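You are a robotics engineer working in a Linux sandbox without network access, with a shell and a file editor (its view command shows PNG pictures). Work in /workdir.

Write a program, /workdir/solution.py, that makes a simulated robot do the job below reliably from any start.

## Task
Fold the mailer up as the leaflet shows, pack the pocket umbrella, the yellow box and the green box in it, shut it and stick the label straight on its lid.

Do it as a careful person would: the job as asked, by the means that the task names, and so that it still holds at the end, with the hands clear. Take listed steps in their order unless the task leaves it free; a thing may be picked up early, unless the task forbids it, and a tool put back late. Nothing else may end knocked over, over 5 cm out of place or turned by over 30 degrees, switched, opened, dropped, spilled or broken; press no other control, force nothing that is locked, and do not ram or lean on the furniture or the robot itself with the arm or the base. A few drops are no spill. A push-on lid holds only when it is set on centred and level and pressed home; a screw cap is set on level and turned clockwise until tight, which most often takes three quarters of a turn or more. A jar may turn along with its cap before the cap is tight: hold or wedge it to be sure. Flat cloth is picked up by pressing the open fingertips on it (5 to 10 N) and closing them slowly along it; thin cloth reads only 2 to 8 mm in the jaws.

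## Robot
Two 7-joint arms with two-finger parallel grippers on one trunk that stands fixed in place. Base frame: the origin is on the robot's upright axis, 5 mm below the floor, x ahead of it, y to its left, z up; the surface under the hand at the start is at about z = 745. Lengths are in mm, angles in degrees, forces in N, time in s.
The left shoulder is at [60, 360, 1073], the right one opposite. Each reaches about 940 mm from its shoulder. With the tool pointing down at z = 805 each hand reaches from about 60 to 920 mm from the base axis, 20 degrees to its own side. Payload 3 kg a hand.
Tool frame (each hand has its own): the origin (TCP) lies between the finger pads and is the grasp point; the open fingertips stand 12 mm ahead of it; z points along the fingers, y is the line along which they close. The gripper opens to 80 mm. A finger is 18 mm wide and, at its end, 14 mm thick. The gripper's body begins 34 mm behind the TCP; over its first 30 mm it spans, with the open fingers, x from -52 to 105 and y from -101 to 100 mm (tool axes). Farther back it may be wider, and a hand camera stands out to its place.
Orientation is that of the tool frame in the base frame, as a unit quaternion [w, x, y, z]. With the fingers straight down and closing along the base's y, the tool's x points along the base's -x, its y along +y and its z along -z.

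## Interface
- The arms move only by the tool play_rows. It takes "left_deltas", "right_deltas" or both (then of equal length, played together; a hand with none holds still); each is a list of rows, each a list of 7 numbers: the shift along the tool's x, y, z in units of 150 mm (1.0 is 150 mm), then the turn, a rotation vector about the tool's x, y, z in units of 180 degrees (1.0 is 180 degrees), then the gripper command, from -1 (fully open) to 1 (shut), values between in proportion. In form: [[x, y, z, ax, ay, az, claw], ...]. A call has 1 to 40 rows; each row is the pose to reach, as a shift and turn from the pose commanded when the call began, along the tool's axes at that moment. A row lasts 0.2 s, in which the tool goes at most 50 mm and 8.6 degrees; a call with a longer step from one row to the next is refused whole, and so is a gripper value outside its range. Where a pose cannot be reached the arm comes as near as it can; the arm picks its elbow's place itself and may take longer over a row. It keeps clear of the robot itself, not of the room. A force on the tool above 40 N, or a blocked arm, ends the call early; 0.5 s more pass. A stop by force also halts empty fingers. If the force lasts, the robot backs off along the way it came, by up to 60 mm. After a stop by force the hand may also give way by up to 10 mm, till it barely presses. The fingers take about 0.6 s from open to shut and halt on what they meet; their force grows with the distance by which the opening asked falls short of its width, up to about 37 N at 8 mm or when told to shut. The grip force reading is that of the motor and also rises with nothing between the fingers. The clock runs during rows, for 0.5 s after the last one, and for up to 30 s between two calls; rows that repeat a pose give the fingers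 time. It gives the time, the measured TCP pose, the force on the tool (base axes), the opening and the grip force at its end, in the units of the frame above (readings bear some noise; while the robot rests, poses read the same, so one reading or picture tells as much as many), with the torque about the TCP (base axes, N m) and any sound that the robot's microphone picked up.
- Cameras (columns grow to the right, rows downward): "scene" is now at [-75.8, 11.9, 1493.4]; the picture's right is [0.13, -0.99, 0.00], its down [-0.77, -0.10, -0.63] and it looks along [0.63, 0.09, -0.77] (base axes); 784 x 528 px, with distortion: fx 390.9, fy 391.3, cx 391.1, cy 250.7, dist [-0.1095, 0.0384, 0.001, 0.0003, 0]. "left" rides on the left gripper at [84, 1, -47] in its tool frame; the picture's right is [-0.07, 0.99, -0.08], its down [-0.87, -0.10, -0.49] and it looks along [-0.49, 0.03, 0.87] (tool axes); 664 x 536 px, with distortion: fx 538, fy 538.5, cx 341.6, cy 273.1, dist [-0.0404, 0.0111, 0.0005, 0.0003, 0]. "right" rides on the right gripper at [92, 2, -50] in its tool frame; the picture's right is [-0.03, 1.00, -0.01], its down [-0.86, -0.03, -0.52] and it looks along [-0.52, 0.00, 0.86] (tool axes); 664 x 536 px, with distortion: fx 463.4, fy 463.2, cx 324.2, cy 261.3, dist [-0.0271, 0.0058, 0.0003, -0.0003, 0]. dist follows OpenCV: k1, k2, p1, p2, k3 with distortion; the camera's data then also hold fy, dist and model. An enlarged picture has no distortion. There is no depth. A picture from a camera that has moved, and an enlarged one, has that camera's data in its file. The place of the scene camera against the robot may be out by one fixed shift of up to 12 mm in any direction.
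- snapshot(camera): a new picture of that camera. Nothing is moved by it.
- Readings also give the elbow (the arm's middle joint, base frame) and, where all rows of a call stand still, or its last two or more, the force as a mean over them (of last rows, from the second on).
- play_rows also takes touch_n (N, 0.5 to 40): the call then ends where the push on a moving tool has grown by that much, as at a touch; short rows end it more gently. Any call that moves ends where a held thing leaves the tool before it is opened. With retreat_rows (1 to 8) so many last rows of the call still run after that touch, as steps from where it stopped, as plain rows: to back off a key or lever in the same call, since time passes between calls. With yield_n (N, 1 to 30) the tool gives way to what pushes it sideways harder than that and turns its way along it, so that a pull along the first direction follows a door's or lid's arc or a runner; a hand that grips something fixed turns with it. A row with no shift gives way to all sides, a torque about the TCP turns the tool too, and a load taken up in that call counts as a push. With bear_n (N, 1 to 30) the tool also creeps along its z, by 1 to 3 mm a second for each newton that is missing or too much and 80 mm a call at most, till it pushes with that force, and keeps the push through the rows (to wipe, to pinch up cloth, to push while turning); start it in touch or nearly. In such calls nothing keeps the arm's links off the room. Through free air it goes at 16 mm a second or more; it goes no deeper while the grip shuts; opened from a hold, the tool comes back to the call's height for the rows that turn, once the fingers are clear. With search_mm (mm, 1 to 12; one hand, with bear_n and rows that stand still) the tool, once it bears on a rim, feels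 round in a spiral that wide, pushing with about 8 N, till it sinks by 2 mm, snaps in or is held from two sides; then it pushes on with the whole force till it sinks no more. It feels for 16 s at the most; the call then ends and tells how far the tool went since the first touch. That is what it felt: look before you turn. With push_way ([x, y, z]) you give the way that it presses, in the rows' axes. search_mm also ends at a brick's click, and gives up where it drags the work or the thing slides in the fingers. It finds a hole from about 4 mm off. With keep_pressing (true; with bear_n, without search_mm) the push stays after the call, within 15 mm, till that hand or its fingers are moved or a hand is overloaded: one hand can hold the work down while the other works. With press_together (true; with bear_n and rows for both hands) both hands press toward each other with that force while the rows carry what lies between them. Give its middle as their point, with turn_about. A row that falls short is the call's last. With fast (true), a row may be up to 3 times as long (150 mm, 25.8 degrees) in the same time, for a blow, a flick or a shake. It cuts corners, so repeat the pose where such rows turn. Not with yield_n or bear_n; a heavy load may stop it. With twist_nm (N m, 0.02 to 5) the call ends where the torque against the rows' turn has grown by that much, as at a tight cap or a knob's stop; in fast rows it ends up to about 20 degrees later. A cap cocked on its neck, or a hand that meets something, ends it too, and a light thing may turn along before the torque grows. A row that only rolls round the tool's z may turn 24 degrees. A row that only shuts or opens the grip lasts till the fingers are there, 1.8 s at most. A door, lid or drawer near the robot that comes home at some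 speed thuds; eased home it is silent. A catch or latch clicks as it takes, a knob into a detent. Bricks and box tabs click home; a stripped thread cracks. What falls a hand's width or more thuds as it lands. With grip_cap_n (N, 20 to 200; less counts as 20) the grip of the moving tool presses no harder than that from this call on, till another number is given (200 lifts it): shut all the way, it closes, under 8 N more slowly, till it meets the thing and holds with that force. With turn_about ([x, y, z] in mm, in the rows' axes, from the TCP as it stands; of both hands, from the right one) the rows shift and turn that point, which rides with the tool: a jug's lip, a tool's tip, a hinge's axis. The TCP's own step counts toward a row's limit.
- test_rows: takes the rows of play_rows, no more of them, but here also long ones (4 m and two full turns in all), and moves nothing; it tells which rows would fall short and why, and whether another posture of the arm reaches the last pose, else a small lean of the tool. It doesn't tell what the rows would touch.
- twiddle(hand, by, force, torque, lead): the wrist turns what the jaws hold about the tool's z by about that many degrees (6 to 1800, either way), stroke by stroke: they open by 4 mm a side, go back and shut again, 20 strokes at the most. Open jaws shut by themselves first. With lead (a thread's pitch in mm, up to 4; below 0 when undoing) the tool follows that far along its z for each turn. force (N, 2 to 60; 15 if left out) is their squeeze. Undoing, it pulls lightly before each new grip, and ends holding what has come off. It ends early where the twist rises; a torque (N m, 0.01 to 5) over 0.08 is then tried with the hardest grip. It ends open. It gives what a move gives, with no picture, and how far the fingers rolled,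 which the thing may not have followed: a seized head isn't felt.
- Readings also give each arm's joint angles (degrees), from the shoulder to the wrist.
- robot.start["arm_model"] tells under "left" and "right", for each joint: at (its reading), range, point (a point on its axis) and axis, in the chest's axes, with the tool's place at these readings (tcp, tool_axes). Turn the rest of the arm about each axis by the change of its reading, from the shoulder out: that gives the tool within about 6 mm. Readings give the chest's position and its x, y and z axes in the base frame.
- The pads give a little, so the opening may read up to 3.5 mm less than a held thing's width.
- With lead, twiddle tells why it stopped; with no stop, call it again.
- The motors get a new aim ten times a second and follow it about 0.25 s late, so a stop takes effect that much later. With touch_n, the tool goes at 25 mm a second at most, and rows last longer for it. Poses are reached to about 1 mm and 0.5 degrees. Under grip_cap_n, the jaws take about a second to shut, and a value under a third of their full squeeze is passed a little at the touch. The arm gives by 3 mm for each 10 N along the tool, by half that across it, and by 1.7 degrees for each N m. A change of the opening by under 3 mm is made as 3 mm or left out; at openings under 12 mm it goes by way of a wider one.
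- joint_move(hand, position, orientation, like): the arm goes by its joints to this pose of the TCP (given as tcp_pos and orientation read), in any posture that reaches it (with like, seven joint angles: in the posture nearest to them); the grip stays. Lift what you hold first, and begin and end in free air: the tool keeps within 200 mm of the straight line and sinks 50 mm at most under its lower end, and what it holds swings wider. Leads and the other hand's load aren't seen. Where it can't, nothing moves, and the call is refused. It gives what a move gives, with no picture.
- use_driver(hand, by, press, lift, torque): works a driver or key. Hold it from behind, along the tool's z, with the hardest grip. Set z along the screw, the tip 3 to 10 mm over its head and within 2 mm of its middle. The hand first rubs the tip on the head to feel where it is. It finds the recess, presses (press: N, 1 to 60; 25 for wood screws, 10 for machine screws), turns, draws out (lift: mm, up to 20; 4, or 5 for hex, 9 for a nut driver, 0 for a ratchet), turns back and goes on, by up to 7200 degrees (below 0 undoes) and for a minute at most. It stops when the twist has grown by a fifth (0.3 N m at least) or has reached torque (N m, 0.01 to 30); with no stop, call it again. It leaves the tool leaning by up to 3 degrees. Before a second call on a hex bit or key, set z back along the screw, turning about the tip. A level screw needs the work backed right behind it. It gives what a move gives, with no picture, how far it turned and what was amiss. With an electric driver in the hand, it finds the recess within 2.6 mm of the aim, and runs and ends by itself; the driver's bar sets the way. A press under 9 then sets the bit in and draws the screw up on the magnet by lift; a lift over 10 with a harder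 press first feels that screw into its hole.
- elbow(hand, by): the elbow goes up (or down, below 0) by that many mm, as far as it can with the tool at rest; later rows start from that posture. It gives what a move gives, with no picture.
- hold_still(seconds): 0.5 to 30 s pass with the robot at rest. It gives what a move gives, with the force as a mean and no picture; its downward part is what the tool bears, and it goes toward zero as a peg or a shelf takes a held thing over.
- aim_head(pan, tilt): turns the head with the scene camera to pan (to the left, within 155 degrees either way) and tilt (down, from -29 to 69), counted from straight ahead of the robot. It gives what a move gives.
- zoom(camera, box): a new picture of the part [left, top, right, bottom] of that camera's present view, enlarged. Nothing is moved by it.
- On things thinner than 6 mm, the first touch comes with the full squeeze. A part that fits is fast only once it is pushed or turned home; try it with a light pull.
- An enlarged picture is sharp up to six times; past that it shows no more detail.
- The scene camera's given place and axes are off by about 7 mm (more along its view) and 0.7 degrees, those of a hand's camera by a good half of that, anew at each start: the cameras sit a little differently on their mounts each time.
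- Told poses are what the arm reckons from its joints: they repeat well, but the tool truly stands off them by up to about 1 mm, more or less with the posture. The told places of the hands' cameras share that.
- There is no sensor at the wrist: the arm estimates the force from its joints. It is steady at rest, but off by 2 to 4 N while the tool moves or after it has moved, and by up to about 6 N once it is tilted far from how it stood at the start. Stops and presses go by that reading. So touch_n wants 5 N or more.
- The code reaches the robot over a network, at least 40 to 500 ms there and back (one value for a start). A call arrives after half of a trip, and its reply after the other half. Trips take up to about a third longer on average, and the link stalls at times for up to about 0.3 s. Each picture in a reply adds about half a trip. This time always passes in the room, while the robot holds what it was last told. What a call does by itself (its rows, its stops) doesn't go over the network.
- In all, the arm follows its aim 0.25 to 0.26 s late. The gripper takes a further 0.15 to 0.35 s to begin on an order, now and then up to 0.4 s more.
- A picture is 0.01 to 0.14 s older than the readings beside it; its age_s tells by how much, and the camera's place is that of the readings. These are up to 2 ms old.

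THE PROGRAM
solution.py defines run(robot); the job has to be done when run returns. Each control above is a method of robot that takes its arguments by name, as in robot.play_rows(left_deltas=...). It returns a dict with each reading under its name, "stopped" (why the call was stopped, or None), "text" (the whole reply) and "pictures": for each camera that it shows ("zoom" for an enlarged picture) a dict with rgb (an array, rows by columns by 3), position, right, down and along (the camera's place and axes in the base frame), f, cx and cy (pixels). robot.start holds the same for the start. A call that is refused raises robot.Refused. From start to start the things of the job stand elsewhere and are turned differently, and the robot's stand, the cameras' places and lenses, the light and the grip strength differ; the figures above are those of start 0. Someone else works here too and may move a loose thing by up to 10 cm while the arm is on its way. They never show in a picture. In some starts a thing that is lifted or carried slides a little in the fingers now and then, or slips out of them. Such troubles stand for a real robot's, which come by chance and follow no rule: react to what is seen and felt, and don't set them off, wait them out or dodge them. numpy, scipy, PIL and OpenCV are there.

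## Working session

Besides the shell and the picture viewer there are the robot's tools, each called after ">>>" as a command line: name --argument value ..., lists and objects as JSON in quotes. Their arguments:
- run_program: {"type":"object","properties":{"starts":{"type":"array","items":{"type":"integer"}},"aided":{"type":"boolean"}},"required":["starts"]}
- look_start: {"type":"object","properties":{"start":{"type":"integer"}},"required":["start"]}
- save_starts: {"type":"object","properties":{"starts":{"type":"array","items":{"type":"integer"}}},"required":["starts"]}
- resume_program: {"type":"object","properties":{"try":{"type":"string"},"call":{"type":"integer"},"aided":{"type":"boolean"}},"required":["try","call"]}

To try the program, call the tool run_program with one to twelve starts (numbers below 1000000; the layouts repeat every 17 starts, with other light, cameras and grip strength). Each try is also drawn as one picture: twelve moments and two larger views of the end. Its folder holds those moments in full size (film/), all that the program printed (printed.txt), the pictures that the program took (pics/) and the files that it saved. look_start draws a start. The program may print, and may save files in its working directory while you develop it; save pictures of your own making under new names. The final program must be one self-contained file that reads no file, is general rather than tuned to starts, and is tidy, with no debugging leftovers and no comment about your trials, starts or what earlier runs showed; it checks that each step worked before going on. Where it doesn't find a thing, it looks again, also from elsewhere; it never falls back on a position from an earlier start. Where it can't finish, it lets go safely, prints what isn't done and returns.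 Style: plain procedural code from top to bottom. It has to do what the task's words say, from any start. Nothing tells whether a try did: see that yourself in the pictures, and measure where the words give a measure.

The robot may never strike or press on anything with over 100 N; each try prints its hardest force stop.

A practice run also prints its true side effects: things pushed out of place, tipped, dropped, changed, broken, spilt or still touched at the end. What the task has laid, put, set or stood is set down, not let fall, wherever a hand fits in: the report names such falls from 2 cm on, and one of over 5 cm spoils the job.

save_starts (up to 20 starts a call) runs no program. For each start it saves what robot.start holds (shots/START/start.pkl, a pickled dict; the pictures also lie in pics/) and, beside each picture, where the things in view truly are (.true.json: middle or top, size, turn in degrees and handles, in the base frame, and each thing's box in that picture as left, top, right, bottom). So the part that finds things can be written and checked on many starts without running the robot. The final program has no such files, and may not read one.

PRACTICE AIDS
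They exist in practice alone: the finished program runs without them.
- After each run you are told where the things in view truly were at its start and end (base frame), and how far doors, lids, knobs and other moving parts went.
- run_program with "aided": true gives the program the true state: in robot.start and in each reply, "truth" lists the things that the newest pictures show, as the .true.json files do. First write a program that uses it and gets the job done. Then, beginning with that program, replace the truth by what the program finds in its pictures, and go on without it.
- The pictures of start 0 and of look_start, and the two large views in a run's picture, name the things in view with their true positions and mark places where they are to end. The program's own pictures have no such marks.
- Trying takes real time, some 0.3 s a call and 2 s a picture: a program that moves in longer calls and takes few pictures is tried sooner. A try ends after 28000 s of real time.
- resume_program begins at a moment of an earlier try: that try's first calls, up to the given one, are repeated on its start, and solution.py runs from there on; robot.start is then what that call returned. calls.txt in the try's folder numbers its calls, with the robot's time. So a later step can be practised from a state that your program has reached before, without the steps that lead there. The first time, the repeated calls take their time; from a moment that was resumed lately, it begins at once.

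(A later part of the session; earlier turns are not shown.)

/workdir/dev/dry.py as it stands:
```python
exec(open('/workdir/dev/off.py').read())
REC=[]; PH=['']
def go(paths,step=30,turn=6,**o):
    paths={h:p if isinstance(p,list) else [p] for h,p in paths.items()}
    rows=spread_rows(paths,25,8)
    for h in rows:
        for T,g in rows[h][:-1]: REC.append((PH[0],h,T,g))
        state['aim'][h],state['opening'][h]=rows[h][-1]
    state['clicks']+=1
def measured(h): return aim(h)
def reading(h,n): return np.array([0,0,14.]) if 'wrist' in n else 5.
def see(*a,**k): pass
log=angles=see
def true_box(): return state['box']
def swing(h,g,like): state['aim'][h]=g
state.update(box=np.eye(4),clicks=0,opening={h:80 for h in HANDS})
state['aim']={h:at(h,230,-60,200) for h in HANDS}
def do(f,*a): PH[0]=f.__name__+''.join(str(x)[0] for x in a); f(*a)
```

```bash
cd /workdir; cat src/30_survey.py src/35_room.py src/40_start.py
```

```text
# ---------------------------------------------------------------- looking round

def withdraw(*hands):
    """Takes hands up and out of the scene camera's view, into an easy posture."""
    for hand in hands:
        rise = state["table"][2, 3] + 200 - aim(hand)[2, 3]
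        if rise > 0:
            go({hand: [above(hand, aim(hand), height) for height in (rise / 2, rise)]}, 45)
    for hand in hands:
        rest = pose([390, -440 * SIDE[hand], 1090], leaning(180 + 90 * SIDE[hand]))
        if any(gap(aim(hand), rest) > 5):
            swing(hand, rest)


def let_go():
    """Sets down what the hands carry, opens them and takes them clear."""
    for hand in HANDS:
        width = reading(hand, "grip_width")
        settle(hand)
        if state["opening"][hand] == 0 and width > 20:
            go({hand: up(aim(hand), state["table"][2, 3] + 16 - aim(hand)[2, 3])}, 4, touch_n=8)
        jaws(hand, min(width + 15, 80))
        go({hand: back(aim(hand), 70)}, 15)
    withdraw(*HANDS)


def feel(hand, goal, force=6):
    """Goes down slowly till the fingers touch, and tells how far above the goal that was."""
    if not go({hand: up(goal, -25)}, 2, touch_n=force):
        raise Trouble(f"the {hand} hand felt nothing under it")
    return measured(hand)[2, 3] - goal[2, 3] + 0.3 * reading(hand, "wrist_force")[2]


def find_blank():
    """Finds the flat blank anywhere on the table."""
    state["scene"] = look("scene")
    rough = search_blank(state["scene"], state["table"][2, 3])
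    return fit_mailer([look_at(carry(rough, BLANK_MIDDLE), 270)], rough, [20, 20, 0 if "tint" in state else 20, 0, 0, 5])[::2]


def calibrate():
    """Finds the blank and the table, and calibrates the cameras on the blank from several sides."""
    for head in (None, (0, 55), (20, 45), (-20, 45)):
        if head:
            state["robot"].aim_head(pan=head[0], tilt=head[1])
        blank, share = find_blank()
        if share > 0.45:
            break
    else:
        raise Trouble("the flat mailer was not found")
    middle = carry(blank, BLANK_MIDDLE)
    views, heights = [look_at(middle, 270)], []
    for hand, side in SIDE.items():
        for camera in 180 + side * np.array([120, 30, -60]):
            glide(hand, (pose(middle + [100 * cos(camera) - 40, 100 * sin(camera) - 60 * side, 280], leaning(camera)), 80))
            views.append(look(hand))
        blank = fit_cameras(views, blank, 15)
        spot = tip(leaning(180 + 45 * side), carry(blank, BLANK_MIDDLE) + [40, -40 * side, CARD])
        glide(hand, (up(spot, 28), 0))
        heights.append(blank[2, 3] + feel(hand, spot))
        withdraw(hand)
    blank[2, 3] = np.mean(heights)
    state["box"] = fit_cameras(views, blank, 0)
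    views = {camera: look(camera) for camera in state["mount"]}
    state["table"] = find_table(views["scene"], carry(state["box"], BLANK_MIDDLE))
    state["tint"] = {camera: table_tint(view) for camera, view in views.items()}


def nearest_hand(place):
    return "left" if place[1, 3] > state["box"][1, 3] else "right"


def find(name, hands=HANDS):
    """Finds a thing on the table with the scene camera or, failing that, with the hands' cameras."""
    found = fit_thing([look("scene")], name)
    if found:
        found = fit_thing([look_at(found[0][:3, 3] + 15 * Z, 130)], name, found[0][:3, 3])
    for aside in (None, 400, 200):
        for hand in hands:
            if not found:
                withdraw(hand)
                if aside:
                    glide(hand, state["table"] @ pose([300, -aside * SIDE[hand], 340], leaning(0)))
                found = fit_thing([look(hand)], name) or fit_thing([look("scene")], name)
                withdraw(hand)
    if not found:
        raise Trouble(f"the {name} was not found")
    state["things"][name] = found
    return found


def locate_mailer(folds, loose=()):
    """Measures where the folded mailer stands. Gives the angles of its folds and the items that show in it."""
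    view = look_at(carry(state["box"], [0, 30, 80]), 210)
    frame, folds, share = fit_mailer([view], state["box"], [15, 15, 0, 0, 0, 5], folds, loose, (25, 14, 8, 4, 3))
    keep('locate', [view])
    if share < 0.3:
        raise Trouble("the mailer does not look as it should")
    state["box"] = frame
    check_box("locate", share, {name: folds[name] for name in loose})
    return folds, contents(view)


# ---------------------------------------------------------------- room to work in
# Zones are rectangles (left, right, near, far) of the mailer's frame that the card or the hands sweep low down.

BLANK_ZONE = [(-229, 229, -62, 62), (-205, 205, -120, 120), (-142, 142, 120, 235), (-89, 89, 235, 292)]
CAGE_ZONE = BLANK_ZONE + [(-275, 275, -92, 92), (-193, 193, -180, 180)]
FOLD_ZONE = [(-274, 274, -180, 170), (-298, 298, -122, 40), (-395, 395, -45, 15)]
LID_ZONE = [(-255, 255, -80, 120), (-170, 170, -165, 240)]
LOW_ZONE = [(-240, 240, -165, 200), (-370, 370, -38, 8)]

HAND_POINTS = np.array([(x, y, z) for x in (-22, 22) for y in range(-101, 102, 20) for z in (-36, -70)]
                       + [(x, y, z) for x, z in ((-52, -42), (-52, -80), (75, -34), (105, -34), (105, -64)) for y in (-20, 20)]
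                       + [(x, side * y, z) for x in (-10, 10) for side in (-1, 1) for y, z in ((20, 12), (53, 12), (70, -25))])


def clearance(frames, zone, points):
    """How far the points stay outside a zone, for each of the zone's frames."""
    frames = np.reshape(frames, (-1, 4, 4))
    local = (points - frames[:, None, :3, 3]) @ frames[:, :3, :3]
    u, v = local[..., :1], local[..., 1:2]
    left, right, near, far = np.transpose(zone)
    return np.max([left - u, u - right, near - v, v - far], 0).min((1, 2))


def footprint(name):
    """A thing's frame and its zone in it."""
    place, size = state["things"][name]
    if name == "label feeder":
        return state["label"], [(-61, 61, -22, 98), (-31, 31, -46, 0)]
    return place, [(-size[0] / 2 - 2, size[0] / 2 + 2, -size[1] / 2 - 3, size[1] / 2 + 3)]


def rim_of(name):
    frame, zone = footprint(name)
    return carry(frame, np.vstack([np.r_[along_outline(rectangle(*part), 15)[0], np.c_[rectangle(*part), np.zeros(4)]]
                                   for part in zone]))


def hand_clearance(poses, names):
    """How far a hand at these poses stays from these things."""
    points = np.vstack([carry(tool, HAND_POINTS) for tool in poses])
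    gaps = [50]
    for name in names:
        low = points[points[:, 2] < state["table"][2, 3] + SIZES[name][2] + 8]
        if len(low):
            gaps.append(clearance(*footprint(name), low)[0])
    return min(gaps)


def strain(hand, wrists):
    """How far wrist positions lie outside the range in which the arm works well."""
    distance = norm(wrists - SHOULDER[hand], axis=-1)
    return np.maximum(400 - distance, 0) + 3 * np.maximum(distance - 750, 0)


def work_place(zone, turns, wrists):
    """The mailer's pose that keeps a zone off the feeder and suits both arms best."""
    table = state["table"]
    frames = np.array([flat_pose(*carry(table, [depth, aside, 0]), turn) for depth in range(90, 271, 10)
                       for aside in range(-200, 301, 10) for turn in turns])
    cost = (0.3 * abs(frames[:, 0, 3] - 520) + (frames[:, 1, 3] / 16) ** 2 + 100 * abs(frames[:, 0, 0])
            + 20 * np.maximum(10 - clearance(frames, zone, rim_of("label feeder")), 0))
    for hand in HANDS:
        points = (np.array(wrists) * [SIDE[hand], 1, 1]) @ frames[:, :3, :3].transpose(0, 2, 1) + frames[:, None, :3, 3]
        cost += strain(hand, points).max(1)
    return frames[cost.argmin()]


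def blank_route():
    """Poses that turn the blank's lid away from the robot and leave its front edge just over the table's."""
    table, start = state["table"], inv(state["table"]) @ state["box"]
    corners = np.vstack([panel[3] for panel in PANELS.values()])
    first, turn = heading(start[:3, 0]), wrap(-90 - heading(start[:3, 0]))
    asides = carry(start, BLANK_MIDDLE)[1], carry(inv(table), [table[0, 3] + 100, 70, 0])[1]
    deepest = [(corners @ start[0, :2]).max() + start[0, 3], *[np.clip(745 - table[0, 3], 320, 440)] * 2, 390]
    route = [state["box"]]
    for part in np.linspace(0, 1, int(abs(turn) / 5) + 4):
        turned = rot(Z, first + part * turn)
        depth = np.interp(part, [0, 0.2, 0.8, 1], deepest) if abs(turn) > 40 else np.interp(part, [0, 1], deepest[::3])
        place = [depth - (corners @ turned[0, :2]).max(), np.interp(part, [0, 1], asides) - turned[1] @ BLANK_MIDDLE, 0]
        frames = np.array([table @ pose(place + shift * Y, turned) for shift in range(0, 400, 3)])
        route.append(frames[np.argmax(clearance(frames, CAGE_ZONE, rim_of("label feeder")) > 15)])
    return [between(route[0], route[1], part) for part in (0, 0.25, 0.5, 0.75)] + route[1:]


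def plan_work():
    state["route"] = blank_route()
    state["places"] = {"folding": work_place(FOLD_ZONE, (-100, -95, -90, -85), [(75, -62, 250), (390, -15, 200), (140, -100, 250)]),
                       "packing": work_place(LID_ZONE, (-90, -85), [(250, -50, 270), (300, 150, 230), (270, 210, 180), (0, -100, 270)])}


def room_for(name, place, turning):
    """How clear an item at this place is of the work, and how much room it leaves the hand that takes it."""
    rim = carry(place @ inv(state["things"][name][0]), rim_of(name))
    gaps = [clearance(list(state["places"].values()), LOW_ZONE, rim).min(),
            clearance(*footprint("label feeder"), place[None, :3, 3])[0] - 115]
    if turning:
        gaps.append(clearance(state["route"], BLANK_ZONE, rim).min())
    return min(gaps + [clearance(*footprint(other), rim)[0] - 20 for other in state["things"] if other != name])


def parking_place(hand, name, turning):
    """The nearest place where the item is out of the way, and easy to take later."""
    place, size = state["things"][name]
    border = int(size[0] / 2) + 30
    spots = [carry(state["table"], [depth, side * aside, 0]) for side in (-1, 1) for aside in range(600 - border, 100, -20)
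             for depth in range(border, (560 if aside > 330 + border else 440) - border, 20)]
    return min((pose(spot, place[:3, :3]) for spot in spots),
               key=lambda spot: 0.2 * gap(spot, place)[0] + 10 * max(25 - room_for(name, spot, turning), 0)
               + max(strain(taker, spot[:3, 3] + 230 * Z) for taker in (hand, nearest_hand(spot))))


# ---------------------------------------------------------------- taking things up

def grasps(name, packing):
    """The ways to take an item, as (effort, opening, waypoints): along or across it, upright or leaning."""
    place, size = state["things"][name]
    middle = place[:3, 3] + (4 if name == "pocket umbrella" else 8) * Z
    found = []
    for quarter in range(4):
        upright = leaning(heading(place[:3, 0]) + 90 * quarter)
        if quarter % 2 and name != "pocket umbrella":
            # One finger first slides the box a little, so that the other is sure to pass its far end.
            for finger in (-40, 40):
                tilted, along = upright @ rot(X, np.copysign(17, finger)), upright[:, 1] * np.sign(finger)
                end = middle + along * size[0] / 2
                found.append((30, 80, [tip(tilted, end + 8 * along, finger), tip(tilted, end - 3 * along, finger),
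                                       tip(upright, end - 3 * along, finger), tip(upright, middle - 3 * along)]))
        elif quarter % 2 == 0 and (name == "pocket umbrella" or not packing):
            for lean, tilt in [(0, 0)] if packing else [(0, 0), (20, 0), (35, 0), (-15, 0), (0, 20), (0, -20)]:
                grasp = tip(upright @ rot(Y, lean) @ rot(X, tilt), middle + 0.4 * abs(tilt) * Z + 10 * packing * upright[:, 0])
                found.append((abs(lean) + 3 * abs(tilt), min(size[1] + 34, 80), [grasp]))
    return found


def best_grasp(hand, name, packing):
    def cost(effort, way):
        turned, strained = abs(twist(hand, way[0])), strain(hand, wrist(way[0]))
        room = hand_clearance(way, [other for other in state["things"] if other != name])
        return effort + 0.1 * turned + 10 * max(turned - 130, 0) + 0.1 * strained + 2 * max(strained - 70, 0) + 20 * max(8 - room, 0)

    return min(((cost(effort, way), opening, way) for effort, opening, way in grasps(name, packing)), key=lambda grasp: grasp[0])


def turn_to(hand, goal):
    """Waypoints to a pose that turn the hand the way its wrist allows."""
    start = aim(hand)
    halfway = between(start, goal, 0.5)
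    if abs(twist(hand, goal) - twist(hand, start)) > 120:
        halfway = pose(halfway[:3, 3], leaning(0))
        halfway = pose(halfway[:3, 3], leaning((twist(hand, start) + twist(hand, goal)) / 2 - twist(hand, halfway)))
    return [halfway, goal]


def take(hand, name, packing):
    """Looks at an item from close by, grips it, and tells how wide the grip is."""
    for attempt in range(4):
        expected = state["things"][name][0][:3, 3]
        _, opening, way = best_grasp(hand, name, packing)
        swing(hand, above(hand, pose(expected, leaning(heading(way[-1][:3, 0]))) @ pose(35 * X), 165))
        jaws(hand, 80)
        views = [look(hand), look_at(expected, 130)]
        place, size = state["things"][name] = fit_thing(views, name, expected) or fit_thing(views[:1], name, expected) or find(name, [hand])
        moved = norm(place[:3, 3] - expected)
        if moved > 25:
            continue
        check_item(name, views)
        _, opening, way = best_grasp(hand, name, packing)
        glide(hand, turn_to(hand, above(hand, way[0], 100)) + [(above(hand, way[0], 55), opening)])
        view = look(hand)
        if lies_there(view, name) or (attempt > 1 and moved < 3):
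            if not (go({hand: up(way[0], 25)}, 15) or go({hand: way[0]}, 6, touch_n=12) or go({hand: way}, 6, 3)):
                width = jaws(hand, 0, grip_cap_n=20)
                if abs(width - size[0 if len(way) > 1 else 1]) < 10:
                    return width
                jaws(hand, opening)
        else:
            keep('moved', [view])
        log('again', name)
        glide(hand, [up(aim(hand), 30), above(hand, way[0], 150)])
    raise Trouble(f"the {name} could not be taken up")


def lift_over(hand, name, goal):
    """Waypoints that carry an item to above a pose, as low as the feeder allows."""
    line = np.linspace(aim(hand)[:3, 3], goal[:3, 3], 20)
    height = 42 if clearance(*footprint("label feeder"), line)[0] > state["things"][name][1][0] / 2 + 30 else 95
    return [above(hand, tool, height) for tool in [aim(hand)] + turn_to(hand, goal)]


def park(name, turning):
    hand = nearest_hand(state["things"][name][0])
    if turning and best_grasp(hand, name, False)[0] > best_grasp(OTHER[hand], name, False)[0] + 45:
        hand = OTHER[hand]
    withdraw(OTHER[hand])
    width = take(hand, name, False)
    place, size = state["things"][name]
    spot = parking_place(hand, name, turning)
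    goal = spot @ inv(place) @ aim(hand)
    move(hand, lift_over(hand, name, goal) + [up(goal, 12)], 25)
    go({hand: up(goal, 0.5)}, 4, touch_n=8)
    jaws(hand, min(width + 20, 80))
    glide(hand, [up(aim(hand), 30), above(hand, aim(hand), 130)])
    state["things"][name] = spot, size


def clear_room():
    for attempt in range(7):
        blocking = [name for name in ITEMS if room_for(name, state["things"][name][0], True) < 5]
        if not blocking:
            return
        try:
            park(blocking[-1], True)
        except Trouble as trouble:
            print(f"Trying again: {trouble}.")
            let_go()
            find(blocking[-1])
    raise Trouble(f"the {blocking[-1]} could not be moved out of the way")


# ---------------------------------------------------------------- turning the blank

def in_corner(corner, quarter, clear=0):
    """The shut fingers standing in the corner between an ear and a side wall, in the mailer's frame."""
    half = np.array([9, 13.8] if quarter % 2 == 0 else [13.8, 9])
    return tip(leaning(90 * quarter), np.r_[corner * ([160.5, 64.5] + half + clear), 1.4])


def best_stand(hand, corner, route):
    """For how many poses of a route the hand can stand in a corner, with what margin, and turned by how many quarters."""
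    stands = []
    for quarter in range(4):
        pairs = [[frame @ in_corner(corner, quarter, clear) for clear in (0, 7)] for frame in route]
        margins = np.array([min(155 - abs(twist(hand, pair[0])), 30 - strain(hand, wrist(pair[0])) / 5,
                                hand_clearance(pair, ["label feeder"]) - 5) for pair in pairs])
        count = np.argmax(np.r_[margins < 0, True])
        stands.append((count, margins[:count].min(initial=30) - abs(twist(hand, pairs[0][0])) / 20, quarter))
    return max(stands)


def plan_stroke(route):
    """The longest first part of a route that two fingers can follow, and each hand's corner and turn."""
    strokes = []
    for corner in np.array([(1, 1), (1, -1), (-1, 1), (-1, -1)]):
        slants = np.array([abs(wrap(heading(frame[:2, :2] @ (corner * [170, 75])) + 90)) for frame in route])
        for limit, worth in ((72, 1), (95, 0.2)):
            if slants[0] <= limit:
                part = route[:np.argmax(np.r_[slants > limit, True])]
                counts, margins, quarters = zip(*[best_stand(hand, corner * SIDE[hand], part) for hand in HANDS])
                strokes.append((worth * min(counts) + sum(margins) / 100, route[:min(counts)],
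                                {hand: (corner * SIDE[hand], quarter) for hand, quarter in zip(HANDS, quarters)}))
    _, part, stands = max(strokes, key=lambda stroke: stroke[0])
    if not part:
        raise Trouble("the hands have no room at the blank")
    return part, stands


def push_blank(route):
    """Slides the blank between two fingers in opposite corners."""
    def stand(hand, frame, clear=0, height=0):
        return up(frame @ in_corner(*stands[hand], clear), height)

    route, stands = plan_stroke(route)
    for hand in HANDS:
        swing(hand, above(hand, stand(hand, route[0], 7), 130))
    both({hand: (above(hand, stand(hand, route[0], 7), 30), 0) for hand in HANDS})
    if not (go({hand: [stand(hand, route[0], 7, 8), stand(hand, route[0], 6), stand(hand, route[0])] for hand in HANDS}, 4)
            or go({hand: [stand(hand, frame) for frame in route] for hand in HANDS}, 15)):
        go({hand: [stand(hand, route[-1], 2), stand(hand, route[-1], 3, 8)] for hand in HANDS})
    both({hand: above(hand, aim(hand), 20) for hand in HANDS}, 7)


def turn_blank():
    for attempt in range(7):
        withdraw(*HANDS)
        state["box"], share = find_blank()
        check_box("blank", share)
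        if share < 0.45:
            raise Trouble("the flat mailer was lost from sight")
        route = blank_route()
        aside, _, _, turn = flat_numbers(inv(route[-1]) @ state["box"])
        overhang = -carry(inv(state["table"]) @ state["box"], [75, -120, 0])[0]
        if 12 < overhang < 32 and abs(aside) < 25 and abs(turn) < 5:
            return
        push_blank(route)
    raise Trouble("the blank could not be turned")
```

```bash
cd /workdir; cat src/60_pack.py src/70_shut.py src/80_label.py src/90_job.py; cat dev/t35.py; cat dev/t38.py
```

```text
# ---------------------------------------------------------------- packing

def in_tray(hand, v, w, lean):
    """The fingertips on the mailer's middle line, closing along it, the wrist leant to the front."""
    return state["box"] @ tip(leaning(270 + 90 * SIDE[hand], 0, -lean), np.array([10 * SIDE[hand], v, w]))


def bring(hand, name, camera):
    """Carries the held item to the tray's front corner, clear of the lid."""
    u, v, w = (inv(state["box"]) @ aim(hand))[:3, 3]
    beside = at(hand, 270, min(v, 0), w, camera)
    move(hand, lift_over(hand, name, beside) + [at(hand, 220, -55, 100, camera)], 25)


def pack_umbrella(hand):
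    """Lays the umbrella in the tray, which bends the lid back, and pushes it to the back wall."""
    take_front_wall(OTHER[hand], 40)
    width = take(hand, "pocket umbrella", True)
    bring(hand, "pocket umbrella", 360)
    move(hand, in_tray(hand, -50, 85, 8))
    move(hand, [in_tray(hand, 10, 76, 8), in_tray(hand, 10, 22, 5)], 10)
    see("umb")
    jaws(hand, width + 7)
    move(hand, [in_tray(hand, 10, 50, 8), (in_tray(hand, -10, 70, 8), 40)], 10)
    jaws(hand, 0)
    move(hand, [in_tray(hand, *key) for key in ((-29, 45, 0), (-29, 25, 0), (-23, 21, 0), (44 - width, 21, 4))], 4)
    glide(hand, [in_tray(hand, -25, 50, 8), in_tray(hand, -50, 100, 8), at(hand, 230, -60, 115, 360)], 20)
    leave_front_wall(OTHER[hand])
    see("umb")


def pack_box(hand, name, side):
    """Lays a small box in a front corner of the tray."""
    length = take(hand, name, True)
    slant = leaning(270, -15 * side)
    over = [state["box"] @ tip(slant, np.array([side * u, -28, w]), side * length / 2) for u, w in
            ((68 - length, 85), (76 - length, 40), (78 - length, 15))]
    bring(hand, name, 300)
    move(hand, over[0])
    go({hand: over[1:]}, 5, touch_n=15)
    jaws(hand, length + 6)
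    glide(hand, over[1::-1] + [at(hand, 230, -60, 115, 300)], 20)
    see("box")


def pack():
    for attempt in range(8):
        withdraw(*HANDS)
        inside = locate_mailer({**TRAY, "lid": -15}, ["lid"])[1]
        for name in inside:
            state["things"].pop(name, None)
        missing = [name for name in ITEMS if name in state["things"]]
        if not missing:
            items()
            return
        name = missing[0]
        hand = nearest_hand(find(name)[0])
        taken = [np.sign(inside[other]) for other in ITEMS[1:] if other in inside]
        try:
            if room_for(name, state["things"][name][0], False) < -10 and best_grasp(hand, name, True)[0] > 150:
                park(name, False)
            elif name == "pocket umbrella":
                pack_umbrella(hand)
            else:
                pack_box(hand, name, -(taken + [SIDE[hand]])[0])
        except Trouble as trouble:
            print(f"Trying again: {trouble}.")
            let_go()
    raise Trouble(f"the {name} could not be packed")


# ---------------------------------------------------------------- shutting the lid

def lid_frame(angle):
    """On the lid's crease: x along it, y out of the lid's outer face, z along the lid."""
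    return state["box"] @ pose([0, HALF_DEPTH, WALL + 1.5], rot(X, angle))


def wing_frame(hand, angle, lid):
    return lid_frame(lid) @ pose([SIDE[hand] * WING_HINGE, 0, 0], rot(Z, -SIDE[hand] * angle))


def flap_frame(angle, lid):
    return lid_frame(lid) @ pose([0, 0, LID], rot(X, angle))


def on_wing(hand, angle, lid):
    side = SIDE[hand]
    return wing_frame(hand, angle, lid) @ pose([side * 44, 0, 66], leaning(270 + side * 90, side * 52))


def on_flap(angle, lid):
    return flap_frame(angle, lid) @ pose([70, 0, 39], leaning(180, 60))


def crease_flap(lid):
    take_front_wall("left", 40)
    grasp = on_flap(0, lid)
    ready("right", 220)
    glide("right", [(at("right", 260, 40, 260, 180, 45), 40), back(grasp, 90), back(grasp, 40)])
    move("right", grasp, 12)
    jaws("right", 0, grip_cap_n=200)
    move("right", [on_flap(*key) for key in np.linspace((0, lid), (115, lid), 24)])
    move("right", [on_flap(angle, lid) for angle in range(110, 59, -5)])
    jaws("right", 30)
    glide("right", [back(aim("right"), 60), at("right", 260, 20, 230, 220, 20)])
    leave_front_wall("left")


def crease_wings(lid):
    for hand in HANDS:
        ready(hand, 360)
    both({hand: [(back(on_wing(hand, 0, lid), 90), 40), back(on_wing(hand, 0, lid), 45)] for hand in HANDS}, 30)
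    both({hand: on_wing(hand, 0, lid) for hand in HANDS}, 12)
    both({hand: (aim(hand), 0) for hand in HANDS})
    keys = [(0, 0, lid), (35, 35, -27), (120, 35, -27), (47, 47, -27), (47, 120, -27), (35, 35, -27)]
    for first, second in zip(keys, keys[1:]):
        both({hand: [on_wing(hand, key[index], key[2]) for key in np.linspace(first, second, 13)[1:]]
              for index, hand in enumerate(HANDS)}, 20, 8)
        if max(second) > 100: see('wing', state["box"])
    both({hand: (aim(hand), 60) for hand in HANDS})
    both({hand: [up(back(aim(hand), 35), 20), at(hand, 230, 0, 190, 300, 20)] for hand in HANDS})


def round_wing(hand, lid, slope, along=73, slant=27, out=0, behind=0):
    """The shut fingers behind the lid and the palm on the wing's corner, slanting so that it holds the tray back."""
    side = SIDE[hand]
    fingers = np.array([-side * cos(20) * cos(slant), cos(20) * sin(slant), -sin(20)])
    place = carry(lid_frame(lid), [side * (92 + out), 1.5 + behind, along])
    return tip(lid_frame(slope)[:3, :3] @ axes(fingers, Z), place, -13 * side, -9, -5), 0


def drawn(waypoint, distance):
    return back(waypoint[0], distance), waypoint[1]


def lower_by_wings(lid):
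    """Folds the wings in and creases the lid so far down that it keeps them inside the walls."""
    for hand in HANDS:
        ready(hand, 240)
    both({hand: [at(hand, 220, 90, 190, 220, 35), round_wing(hand, lid, lid + 6, out=60, behind=30)] for hand in HANDS})
    both({hand: round_wing(hand, lid, lid + 6, behind=12) for hand in HANDS}, 8)
    see('fork', state['box'])
    keys = [*np.linspace((lid, lid + 6), (14, 20), 6), (22, 20, 67), (30, 19, 63), (37, 15, 62, 24), (42, 12, 62, 10),
            (48, 15, 62, -3), (58, 20, 62, -3), (68, 25, 62, -3), (75, 30, 62, -3)]
    both({hand: [round_wing(hand, *key) for key in keys] for hand in HANDS}, 10)
    see('lower', state["box"])
    both({hand: [round_wing(hand, 58, 20, 62, -3), round_wing(hand, 30, 15, 62, -3), at(hand, 220, 50, 170, 240, 35)]
          for hand in HANDS})


def round_hinge(lid, clear=0):
    """One fingertip on the lid and the other behind the back wall."""
    front = carry(inv(state["box"]) @ lid_frame(lid), [-35, 1.5, 62])
    rear = np.array([-35, HALF_DEPTH + 1.5 + clear, 45])
    fingers = cos(30) * unit(np.cross(rear - front, X)) + sin(30) * X
    return state["box"] @ tip(axes(fingers, -X), (front + rear) / 2, 0, 8), min(norm(rear - front), 80)


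def before_flap(flap, lid, radius=36, clear=0):
    place = carry(flap_frame(flap, lid), [-25, 1.5 + clear, radius])
    return tip(state["box"][:3, :3] @ leaning(270, 0, -20), place, 0, -8), 50


def tuck_flap(lid):
    box = state["box"]
    ready("left", 300)
    ready("right", 270)
    glide("left", [at("left", 150, 70, 200, 330, 20), drawn(round_hinge(lid, 10), 40)])
    move("left", [round_hinge(lid, 10), round_hinge(57)], 6)
    glide("right", [at("right", 120, -70, 200, 290, 20), before_flap(55, 56, 36, 50)])
    move("right", [before_flap(flap, 57) for flap in range(50, 116, 5)], 6)
    see('tuck', box)
    keys = ((113, 60, 36), (111, 64, 35), (108, 68, 32), (104, 72, 28), (100, 76, 22))
    both({"left": [round_hinge(key[1]) for key in keys], "right": [before_flap(*key) for key in keys]}, 4)
    see('tuck', box)
    glide("right", [before_flap(100, 76, 18, 20), at("right", 40, -85, 110, 290, 15, -12)])
    move("left", [round_hinge(lid) for lid in (80, 84, 88)], 4)
    glide("right", (at("right", 30, -50, 95, 310, 25, -10), 20))
    go({"right": at("right", 30, -50, 66, 310, 25, -10)}, 5, touch_n=20)
    see('press', box)
    glide("right", [up(aim("right"), 40), at("right", 230, -60, 150, 270)])
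    glide("left", [back(aim("left"), 60), at("left", 230, 0, 150, 330)])


def lid_angle(folds):
    folds = locate_mailer({**TRAY, **folds}, ["lid"])[0]
    return folds["lid"] + folds["back wall"] - 90


def shut():
    creased = {"flap": 57, "left wing": 50, "right wing": 50}
    withdraw(*HANDS)
    lid = lid_angle({"lid": -25})
    crease_flap(lid)
    crease_wings(lid)
    withdraw(*HANDS)
    lower_by_wings(lid_angle({**creased, "lid": lid}))
    withdraw(*HANDS)
    tuck_flap(lid_angle({**SHUT, "lid": 45, "flap": 57}))
    withdraw(*HANDS)
    if locate_mailer(SHUT)[1]:
        raise Trouble("the lid did not stay shut")


# ---------------------------------------------------------------- the label

LABEL_SPOT = pose([25, 0, 60])


def on_label(hand, lean, out=16, height=0):
    """The pinch on the label's free corner from the hand's own side, in the label's frame."""
    return tip(leaning(270, SIDE[hand] * lean), np.array([SIDE[hand] * out, -38, height]))


def peel_label():
    """Lifts the label off the feeder, and tells with which hand."""
    withdraw(*HANDS)
    feeder = find("label feeder")
    views = [look_at(feeder[0][:3, 3] + 60 * Z, 130)]
    label = label_on_feeder(views, feeder)[0]
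    hand = min(HANDS, key=lambda hand: strain(hand, wrist(label @ on_label(hand, 58))) - 20 * SIDE[hand])
    swing(hand, above(hand, label @ pose(-20 * Y, leaning(270)), 120))
    jaws(hand, 80)
    label, share = label_on_feeder(views + [look(hand)], feeder)
    check_label(label, share)
    if share < 0.3:
        raise Trouble("the label was not found on its feeder")
    grasp = label @ on_label(hand, 58)
    glide(hand, [(up(back(grasp, 45), 60), 30), back(grasp, 45) @ pose(-8 * SIDE[hand] * Y)])
    move(hand, grasp, 5)
    jaws(hand, 0, grip_cap_n=200)
    move(hand, up(grasp, 50), 4)
    move(hand, up(grasp, 100), 10)
    return hand


def fetch_label():
    """Brings the label over the lid. Tells which hand holds it, and how that hand is set off from its planned pinch."""
    for attempt in range(3):
        hand = peel_label()
        move(hand, [state["box"] @ LABEL_SPOT @ on_label(hand, 52, 5, height) for height in (110, 45)], 25)
        ready(OTHER[hand], 360)
        glide(OTHER[hand], (at(OTHER[hand], 85 - 25 * SIDE[hand], 0, 150, 360, 22), 80))
        planned = up(on_label(hand, 94), 2)
        view = look(OTHER[hand])
        label, share = fit_label([view], aim(hand) @ inv(planned), [5, 5, 0, 5])
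        keep('held', [view]); log('held', round(share, 2), flat_numbers(planned @ inv(aim(hand)) @ label))
        if share > 0.3:
            return hand, inv(label @ planned) @ aim(hand)
    raise Trouble("the label did not come along")


def dab(hand, tool):
    move(hand, up(tool, 9))
    feel(hand, tool, 8)


def lay_label():
    """One hand lowers the label's edge on the lid, and the other pins it there while the first lets go."""
    hand, offset = fetch_label()
    other, side, spot = OTHER[hand], SIDE[hand], state["box"] @ LABEL_SPOT
    path = [spot @ on_label(hand, 52, *key) @ offset for key in ((5, 32), (10, 23), (13, 15), (40, 17), (75, 60))]
    pinning = spot @ tip(leaning(270 - 90 * side, -22 * side), np.array([-25 * side, 15, 0]), 0, 8)
    move(hand, path[:3], 3)
    glide(other, (up(pinning, 30), 0))
    dab(other, pinning)
    jaws(hand, 10)
    move(hand, path[3], 4)
    glide(hand, [path[4], at(hand, 230, -60, 170)])
    withdraw(hand)
    glide(other, [up(pinning, 30), at(other, 0, 0, 170, 360)])


def label_on_lid():
    """The label's pose, seen from above by the left hand."""
    glide("left", (at("left", 0, 0, 170, 360), 80))
    view = look("left")
    label, share = fit_label([view], state["box"] @ LABEL_SPOT, [10, 10, 0, 5])
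    keep('laid', [view]); check_label(label, share)
    if share < 0.5:
        raise Trouble("the label does not lie on the lid")
    return label


def press_label():
    withdraw("right")
    label = label_on_lid()
    jaws("left", 0)
    for u in (-20, 0, 20):
        for v in (0, -31, 31):
            dab("left", label @ tip(leaning(180), np.array([u, v, 0])))
            move("left", up(aim("left"), 12))
    skew = gap(label_on_lid(), state["box"])[1]
    withdraw(*HANDS)
    if skew > 5:
        raise Trouble(f"the label sits {skew:.0f} degrees askew")


# ---------------------------------------------------------------- the job

def survey():
    withdraw(*HANDS)
    calibrate()
    check_box("cal")
    for name in SIZES:
        find(name)
    feeder = state["things"]["label feeder"]
    state["label"] = label_on_feeder([look_at(feeder[0][:3, 3] + 60 * Z, 130)], feeder)[0]
    plan_work()


def run(robot):
    steps = [(survey, "find the things"), (clear_room, "make room"), (turn_blank, "turn the blank"),
             (raise_walls, "raise the front and back walls"), (fold_left_side, "fold the left side"),
             (fold_right_side, "fold the right side"), (pack, "pack the items"), (shut, "shut the lid"),
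             (lay_label, "lay the label on the lid"), (press_label, "press the label on")]
    begin(robot)
    for index, (step, _) in enumerate(steps):
        try:
            step()
        except (Trouble, robot.Refused) as trouble:
            print(f"Stopped: {trouble}. Not done: {', '.join(name for _, name in steps[index:])}.")
            let_go()
            return
    print("The mailer is folded, packed, shut and labelled.")
exec(open('sim.py').read())
setup(0)
def fold():
    B=state['box']; state['places']={'folding':B,'packing':B}; swing('right',state['box']@on_front_wall('right',90),-20); fold_left_side(); fold_right_side()
def packl(): setup0(); pack_umbrella('left'); withdraw(*HANDS); pack_box('right','yellow box',-1); withdraw(*HANDS); pack_box('left','green box',1)
def packr(): setup0(); state['things']['pocket umbrella']=flat_pose(500,-450,745,0),np.array([145,43,25]); pack_umbrella('right')
def setup0(): state['things']=dict(TH)
TH=dict(state['things'])
def line(f,M):
    t=trial(f,M); g={}
    for x in TR: g[x[0]]=min(g.get(x[0],99),*armgap(x[1]))
    return f"{M} {t} "+' '.join(f'{k}={v:.0f}' for k,v in g.items() if v<25)
if __name__=='__main__':
  for name in sys.argv[1:]:
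    for M in ([(520,0,-90),(526,38,-85),(514,38,-100),(573,5,-90),(529,79,-90),(518,100,-95),(544,163,-90),(474,197,-100)] if name=='fold' else [(517,0,-90),(503,26,-90),(573,-5,-90),(518,80,-90),(497,159,-90)]): print(name,line(globals()[name],M))
exec(open('sim.py').read())
_park=park
def park(n,t):
    p=state['things'][n][0]; h=nearest_hand(p); TR.clear(); c=[int(best_grasp(k,n,False)[0]) for k in (h,OTHER[h])]; _park(n,t); q=state['things'][n][0]
    if c[0]>25 or report(15): print(N,n[:5],h[0],p[:2,3].astype(int),int(norm((p[:3,3]-SHOULDER[h])[:2])),c,'->',q[:2,3].astype(int),int(norm((q[:3,3]-SHOULDER[nearest_hand(q)])[:2])),report(36) or '')
for N in [int(a) for a in sys.argv[1:]] or range(17):
    setup(N); state['box']=state['route'][0]; clear_room()
```

```bash
cd /workdir; cat dev/sim.py; cat dev/dbg.py; cat dev/e28.py; cat dev/final; cat dev/mk
```

```text
# offline arm posture simulation of the src steps
exec(open('/workdir/dev/dry.py').read())
Q={}; TR=[]
def swing(h,g,swivel=0):
    like=np.array([SIDE[h]*heading(g[:3,3]-SHOULDER[h]),0,0,140,swivel,40,-45-SIDE[h]*twist(h,g)-swivel])
    q,e=G.ik(h,g,like,80)
    for k in range(25): q,e=G.ik(h,g,q+0.3*(like-q),30)
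    if h in Q:
        A=G.fk(h,Q[h])[0]
        for t in (.2,.4,.6,.8):
            p=Q[h]*(1-t)+q*t; TR.append(('swing'+h[0].upper(),{**Q,h:p},{k:0 for k in HANDS},state['box']))
    Q[h]=q; state['aim'][h]=g
def go(paths,step=30,turn=6,**o):
    paths={h:p if isinstance(p,list) else [p] for h,p in paths.items()}
    rows=spread_rows(paths,30,8); f=sys._getframe(1)
    while f.f_code.co_name in('move','glide','jaws','both'): f=f.f_back
    for i in range(len(next(iter(rows.values())))-1):
        E={h:0 for h in HANDS}
        for h in rows: Q[h],E[h]=G.ik(h,rows[h][i][0],Q[h],12)
        TR.append((f.f_code.co_name+''.join(h[0] for h in paths).upper(),dict(Q),E,state['box']))
    for h in rows: state['aim'][h],state['opening'][h]=rows[h][-1]
    state['clicks']+=1
    return 'touch' if o.get('touch_n') and f.f_code.co_name=='feel' else None
def raise_elbow(h):
    q=Q[h]
    for k in range(25): q,e=G.ik(h,aim(h),q-0.3*q[2]*np.eye(7)[2],30)
    Q[h]=q
keep=check_box=check_item=check_label=items=see
TABLES=pickle.load(open('/workdir/dev/tables.pkl','rb'))
def setup(n):
    L=layout(n); state['box']=tpose(L['mailer']); state['table']=TABLES[n]
    state['things']={k:(tpose(L[k]),np.array(L[k]['size'])) for k in SIZES}
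    state['label']=tpose(L['label']); plan_work(); state['box']=state['route'][-1]; Q.clear()
    for h in HANDS: swing(h,pose([390,-440*SIDE[h],1090],leaning(180+90*SIDE[h])))
    TR.clear()
def spheres(h,q):
    F,P,A=G.fk(h,q); w=P[4]; y=A[5]*SIDE[h]; z=A[4]*np.sign(A[4]@(w-P[3])); t=lambda d:F[:3,3]-d*F[:3,2]
    S=[(w+85*y,48),(w+90*y-60*z,40),(w+70*y-130*z,35),(w+30*y-190*z,50),(w-230*z,60),(w-300*z,60),(P[3]+50*A[3],62),(P[3]-50*A[3],62),(w,55),(t(240),48),(t(207),50),(t(160),46),(t(125),46)]
    return np.array([s[0] for s in S]),np.array([s[1] for s in S]),F
def armgap(Q):
    (a,r,F),(b,s,H)=spheres('left',Q['left']),spheres('right',Q['right']); d=norm(a[:,None]-b,axis=2)-r[:,None]-s
    hp=lambda T:carry(T,np.r_[HAND_POINTS,[(x,y,-100) for x in(-22,22) for y in(-101,-50,0,50,101)]])
    return d.min(),min((norm(hp(F)[:,None]-b,axis=2)-s).min(),(norm(hp(H)[:,None]-a,axis=2)-r).min())
def report(lim=30):
    out={}
    def bad(k,v,l):
        if v<l: out[k]=int(min(v,out.get(k,999)))
    for name,Q,E,M in TR:
        a,b=armgap(Q); bad(name+' gap',a,lim); bad(name+' hgap',b,10)
        for h in HANDS:
            lo,hi=np.array(G.AM[h]['range']).T; m=np.minimum(Q[h]-lo,hi-Q[h])
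            if h[0].upper() in name[-2:]: bad(f'{name} {h[0]}j{m.argmin()+1}',m.min(),6); bad(f'{name} {h[0]}err',-E[h],-2)
    return out
def locate_mailer(f,l=()):
    return {**f,'lid':-23},({} if f is SHUT else dict(IN))
def lid_angle(f): return 47 if f['lid']>30 else -23
IN={}; _pu,_pb=pack_umbrella,pack_box
def pack_umbrella(h): _pu(h); IN['pocket umbrella']=0
def pack_box(h,n,s): _pb(h,n,s); IN[n]=s
def find(n,h=0): return state['things'][n]
def fit_thing(v,n,e=None): return state['things'][n]
look=look_at=see; lies_there=lambda v,n:True
def label_on_feeder(v,f): return state['label'],1
def fit_label(v,f,fr): return f,1
def jaws(h,o,**k):
    state['opening'][h]=o; f=sys._getframe(1)
    if f.f_code.co_name=='take': l=f.f_locals; return state['things'][l['name']][1][0 if len(l['way'])>1 else 1]
    return 3
def whole(n):
    IN.clear(); setup(n); B=state['box']; state['box']=state['route'][0]; clear_room()
    for k in range(5):
        withdraw(*HANDS); r=blank_route(); push_blank(r); r=plan_stroke(r)[0]; state['box']=r[-1]
        if gap(B,r[-1])[1]<3: break
    withdraw(*HANDS)
    for f in (raise_walls,fold_left_side,fold_right_side,pack,shut,lay_label,press_label): f()
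def score():
    g=min(armgap(t[1])[0] for t in TR); lo,hi=np.array(G.AM['left']['range']).T
    m=np.min([np.minimum(t[1][h]-np.array(G.AM[h]['range'])[:,0],np.array(G.AM[h]['range'])[:,1]-t[1][h]) for t in TR for h in HANDS],0); e=max(max(t[2].values()) for t in TR)
    return g,m.min(),m.argmin()+1,e
def trial(f,M):
    state['box']=flat_pose(M[0],M[1],745,M[2]); Q.clear()
    for h in HANDS: swing(h,at(h,300,-30,200,270))
    TR.clear(); f(); g,m,j,e=score(); return f"{g:3.0f}/{m:2.0f}j{j}"+('E' if e>2 else ' ')
PL=[(490,0,-90),(530,0,-90),(573,0,-90),(520,90,-90),(496,200,-100)]
def trace(pat,every=3,lim=14):
    T=[t for t in TR if t[0].startswith(pat)]
    for t in T[::max(every,len(T)//lim)]:
        print(t[0],*[f"{t[1][h].astype(int)} {G.fk(h,t[1][h])[0][:3,3].astype(int)} e{t[2][h]:.0f}" for h in HANDS if h[0].upper() in t[0][-2:]],round(armgap(t[1])[0]))

# ======== debug
import pickle, sys
from PIL import Image
LOG=open('log.txt','w')
def log(*a): LOG.write(' '.join(map(str,a))+'\n'); LOG.flush()
np.set_printoptions(precision=1,suppress=True,linewidth=200)
TRUTH={}; DBG={'n':0,'verbose':True,'k':0}
class Spy:
    def __init__(s,r): s.r=r; s.start=r.start; s.Refused=r.Refused
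    def __getattr__(s,n):
        def f(**k):
            DBG['n']+=1; r=getattr(s.r,n)(**k); note(r)
            if n in('play_rows','joint_move'): DBG['text']=r['text']
            return r
        return f
def note(r):
    for t in r.get('truth') or []: TRUTH[t['name']]=t
_begin=begin
def begin(robot):
    _begin(Spy(robot)); note(robot.start)
    for h in HANDS:
        if reading(h,'finger_force')>8: state['opening'][h]=0
_go=go
def go(paths,*a,**k):
    goal={h:(p[-1] if isinstance(p,list) else p) for h,p in paths.items()}; goal={h:(g[0] if isinstance(g,tuple) else g) for h,g in goal.items()}
    s=_go(paths,*a,**k); r=state['readings']; f=sys._getframe(1)
    while f.f_code.co_name in('move','glide','jaws','both'): f=f.f_back
    extra=[l[-170:] for l in DBG['text'].split('\n') if not l.startswith(('heard: click','time_s','left_','right_','left joints','right joints','chest','head','stop'))]
    if (DBG['verbose'] and f.f_code.co_name not in('bear',)) or extra or (s and 'touch_n' not in k):
        log(f" #{DBG['n']} {f.f_code.co_name}",*[f"{h[0]} e{gap(measured(h),goal[h])} F{np.round(reading(h,'wrist_force')).astype(int)} g{r[h+'_grip_width']}"+(str(reading(h,'joint angles').astype(int)) if s or DBG.get('q') else '') for h in paths],(s or '').replace('the force on the tool passed its limit','force')[:50],extra or '')
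    return s
def _proj(c,P):
    P=np.asarray(P,float)-c['position']; z=P@c['along']; x=P@c['right']/z; y=P@c['down']/z
    if c.get('dist') is not None:
        k1,k2,p1,p2,k3=c['dist']; r2=x*x+y*y; g=1+r2*(k1+r2*(k2+r2*k3)); x,y=x*g,y*g
    return np.array([c['cx']+c['f']*x,c['cy']+c['f']*y])
SHORT={'front wall':'f','back wall':'b','lid':'lid','tuck flap':'flap','front ear':'fe','back ear':'be','outer wall':'H1','wall top':'H2','inner wall':'H3','lid wing':'w'}
def short(n):
    n=n[7:]
    for s in('left ','right '):
        if n.startswith(s): return SHORT.get(n[len(s):],n)+s[0].upper()
    return SHORT.get(n,n)
def see(name,M=None,half=230,cam='scene'):
    R=state['robot']; M=state['box'] if M is None else M
    if name in DBG.get('skip',()): return
    if cam=='scene':
        if 'scene' not in DBG: DBG['scene']=R.snapshot(camera='scene')['pictures']['scene']
        c=DBG['scene']; P=M[:3,3]+[0,0,60]; p=_proj(c,P); w=half*c['f']/((P-c['position'])@c['along'])
        r=R.zoom(camera='scene',box=[int(b) for b in(max(0,p[0]-w),max(0,p[1]-w*.67),min(783,p[0]+w),min(527,p[1]+w*.67))])
    else: r=R.snapshot(camera=cam)
    c=list(r['pictures'].values())[0]; DBG['k']+=1; name='%02d%s'%(DBG['k'],name); T=r.get('truth') or []
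    log(f"#{DBG['n']} pic",name,' '.join(f"{short(t['name'])}={t['now']:.1f}" for t in sorted(T,key=lambda t:t['name']) if 'now' in t and abs(t['now'])>1.5 and not(DBG.get('late') and 88<t['now']<91 and short(t['name'])[:2] not in('li','fl','wL','wR'))),*[('at',flat_numbers(inv(state['box'])@true_box())[[0,1,3]].round().astype(int).tolist(),t['tilt']) for t in T if t['name']=='mailer'])
    DBG['k']-=1; keep(name[2:],[view_of(c,cam)])
def true_box():
    t=TRUTH['mailer']; return pose([*t['centre'][:2],t['foot_top_z'][0]],rot(Z,t['yaw']))
def ang(n): return TRUTH['mailer '+n]['now']
# ======== experiment
def guard(f):
    def run(robot):
        try: f(robot)
        except Exception as e:
            import traceback; log('EXC',repr(e)[:300],[(t.name,t.lineno) for t in traceback.extract_tb(e.__traceback__)[1:]]); see('exc',state['box'],400)
    return run
def angles(name,M):
    R=state['robot']; T={}
    for cam in('left','right','scene'):
        for t in R.snapshot(camera=cam).get('truth') or []: T[t['name']]=t
    log(f"#{DBG['n']} ang",name,' '.join(f"{short(n)}={t['now']:.1f}" for n,t in sorted(T.items()) if 'now' in t and abs(t['now'])>1.5 and not(DBG.get('late') and 88<t['now']<91 and short(t['name'])[:2] not in('li','fl','wL','wR'))),[(t['centre'],t['yaw'],t['tilt']) for t in T.values() if t['name']=='mailer'])
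def true_item(name):
    t=TRUTH[name]; return pose([*t['centre'][:2],t['foot_top_z'][0]],rot(Z,t['yaw'])),np.array(t['size'])
def items():
    if not TRUTH: return
    M=true_box()
    log('  items',*[f"{n[:6]} {carry(inv(M),TRUTH[n]['centre'])} y{wrap(TRUTH[n]['yaw']-TRUTH['mailer']['yaw'],180):.0f} t{TRUTH[n]['tilt']}" for n in('pocket umbrella','yellow box','green box')])
def keep(name,views):
    DBG['k']+=1
    for i,view in enumerate(views):
        v=dict(view); v['tone']=np.round(np.exp(v['tone'])-6).astype('u1'); v['state']={k:x for k,x in state.items() if k not in('robot','scene')}
        pickle.dump((v,state['readings'],dict(TRUTH)),open('%02d%s%d.view'%(DBG['k'],name,i),'wb')); Image.fromarray(v['tone']).save('%02d%s%d.png'%(DBG['k'],name,i))
def check_item(name,views):
    if name in TRUTH:
        p,s=state['things'][name]; P,S=true_item(name); e=(p-P)[:2,3]; t=wrap(heading(p[:3,0])-heading(P[:3,0]),180)
        if norm(e)>(8 if name[0]=='p' else 5) or abs(t)>4 or max(abs(s-S))>8.5: keep(name[:5],views); log(f"#{DBG['n']}",name[:6],'err',e,round(t,1),s-S)
def check_box(name,share=0,folds={}):
    if name=='locate' and not DBG.get('loc') and share>.55 and (not TRUTH or max(abs(flat_numbers(inv(true_box())@state['box'])))<3): return
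    log(f"#{DBG['n']}",name,flat_numbers(state['box']).round()[[0,1,3]],round(share,2),'err',flat_numbers(inv(true_box())@state['box']) if TRUTH else '',*[f"{k}={v:.0f}/{TRUTH.get('mailer '+k.replace('wing','lid wing').replace('flap','tuck flap'),{}).get('now')}" for k,v in folds.items()])
def check_label(L=None,share=0):
    t=TRUTH.get('label'); T=flat_pose(*t['centre'],t['yaw']) if t else None
    log(f"#{DBG['n']} label",*(['on box',flat_numbers(inv(true_box())@T),t['tilt'],t['foot_top_z']] if t else []),*([round(share,2),'err',flat_numbers(inv(T if t else state['box'])@L)] if L is not None else []))
def dump(name):
    LOG.write(f"[{DBG['n']} {name}] "); LOG.flush(); pickle.dump({k:x for k,x in state.items() if k not in('robot','readings')},open(name+'.state','wb'))
def restore(run,name):
    import glob; s=pickle.load(open(glob.glob(f'/workdir/runs/{run}*/{name}.state')[0],'rb')); state.update(s)
def steps(*fs):
    for f in fs: f(); dump(f.__name__)
def brief(name,cams=('scene',),want=None):
    T={}
    for cam in cams:
        for t in state['robot'].snapshot(camera=cam).get('truth') or []: T[t['name']]=t
    d={short(n):t['now'] for n,t in sorted(T.items()) if 'now' in t}
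    if 'mailer lid' in T and 'b' not in d:
        p=carry(inv(true_box()),T['mailer lid']['centre']); d['b']=np.degrees(np.arctan2(p[2]-1.5,p[1]-61.6))-T['mailer lid']['now']/2
    log(f"#{DBG['n']}",name,' '.join(f"{k}={v:.1f}" for k,v in d.items() if (k in want.split() if want else abs(v)>1.5)),*[h[0]+str(np.round(reading(h,'wrist_force')@state['box'][:3,:3]).astype(int)) for h in HANDS],flat_numbers(inv(state['box'])@true_box())[[0,1,3]].round().astype(int))
ALL='survey clear_room turn_blank raise_walls fold_left_side fold_right_side pack shut lay_label press_label'.split()
def resume(robot,run,name,**k):
    begin(robot); a=state['aim'],state['opening']; restore(run,name); DBG.update(verbose=False,late=1); DBG.update(k); DBG['n']+=1
    if max(gap(aim(h),a[0][h])[0] for h in HANDS)>12: state['aim'],state['opening']=a
def rest(name,last=None): steps(*[globals()[n] for n in ALL[ALL.index(name)+1:ALL.index(last)+1 if last else None]])
def print(*a): log('PRINT',*[str(x)[:110] for x in a])
def run(robot):
    begin(robot); DBG.update(verbose=False,late=1,skip=('ramp','slid','ears','roll','rock','shut','lock','wing','umb','box','door','fork','tuck','press','lower','straddle'))
    steps(*[globals()[n] for n in ALL])
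#!/usr/bin/env python3
import glob,re
t=''.join(open(f).read() for f in sorted(glob.glob('/workdir/src/*.py')))
t=''.join(l for l in t.splitlines(True) if not re.match(r'\s*(see|log|keep|items|check_item|check_box|check_label|brief)\(|\s*state\["debug"\]',l))
t=re.sub(r'\n( +)else:\n(?!\1 )','\n',t)
open('/workdir/solution.py','w').write(t); compile(t,'solution.py','exec')
#!/bin/bash
cd /workdir; cat src/*.py dev/dbg.py dev/$1.py > solution.py; echo "run=guard(run)" >> solution.py; python3 -m py_compile solution.py
```

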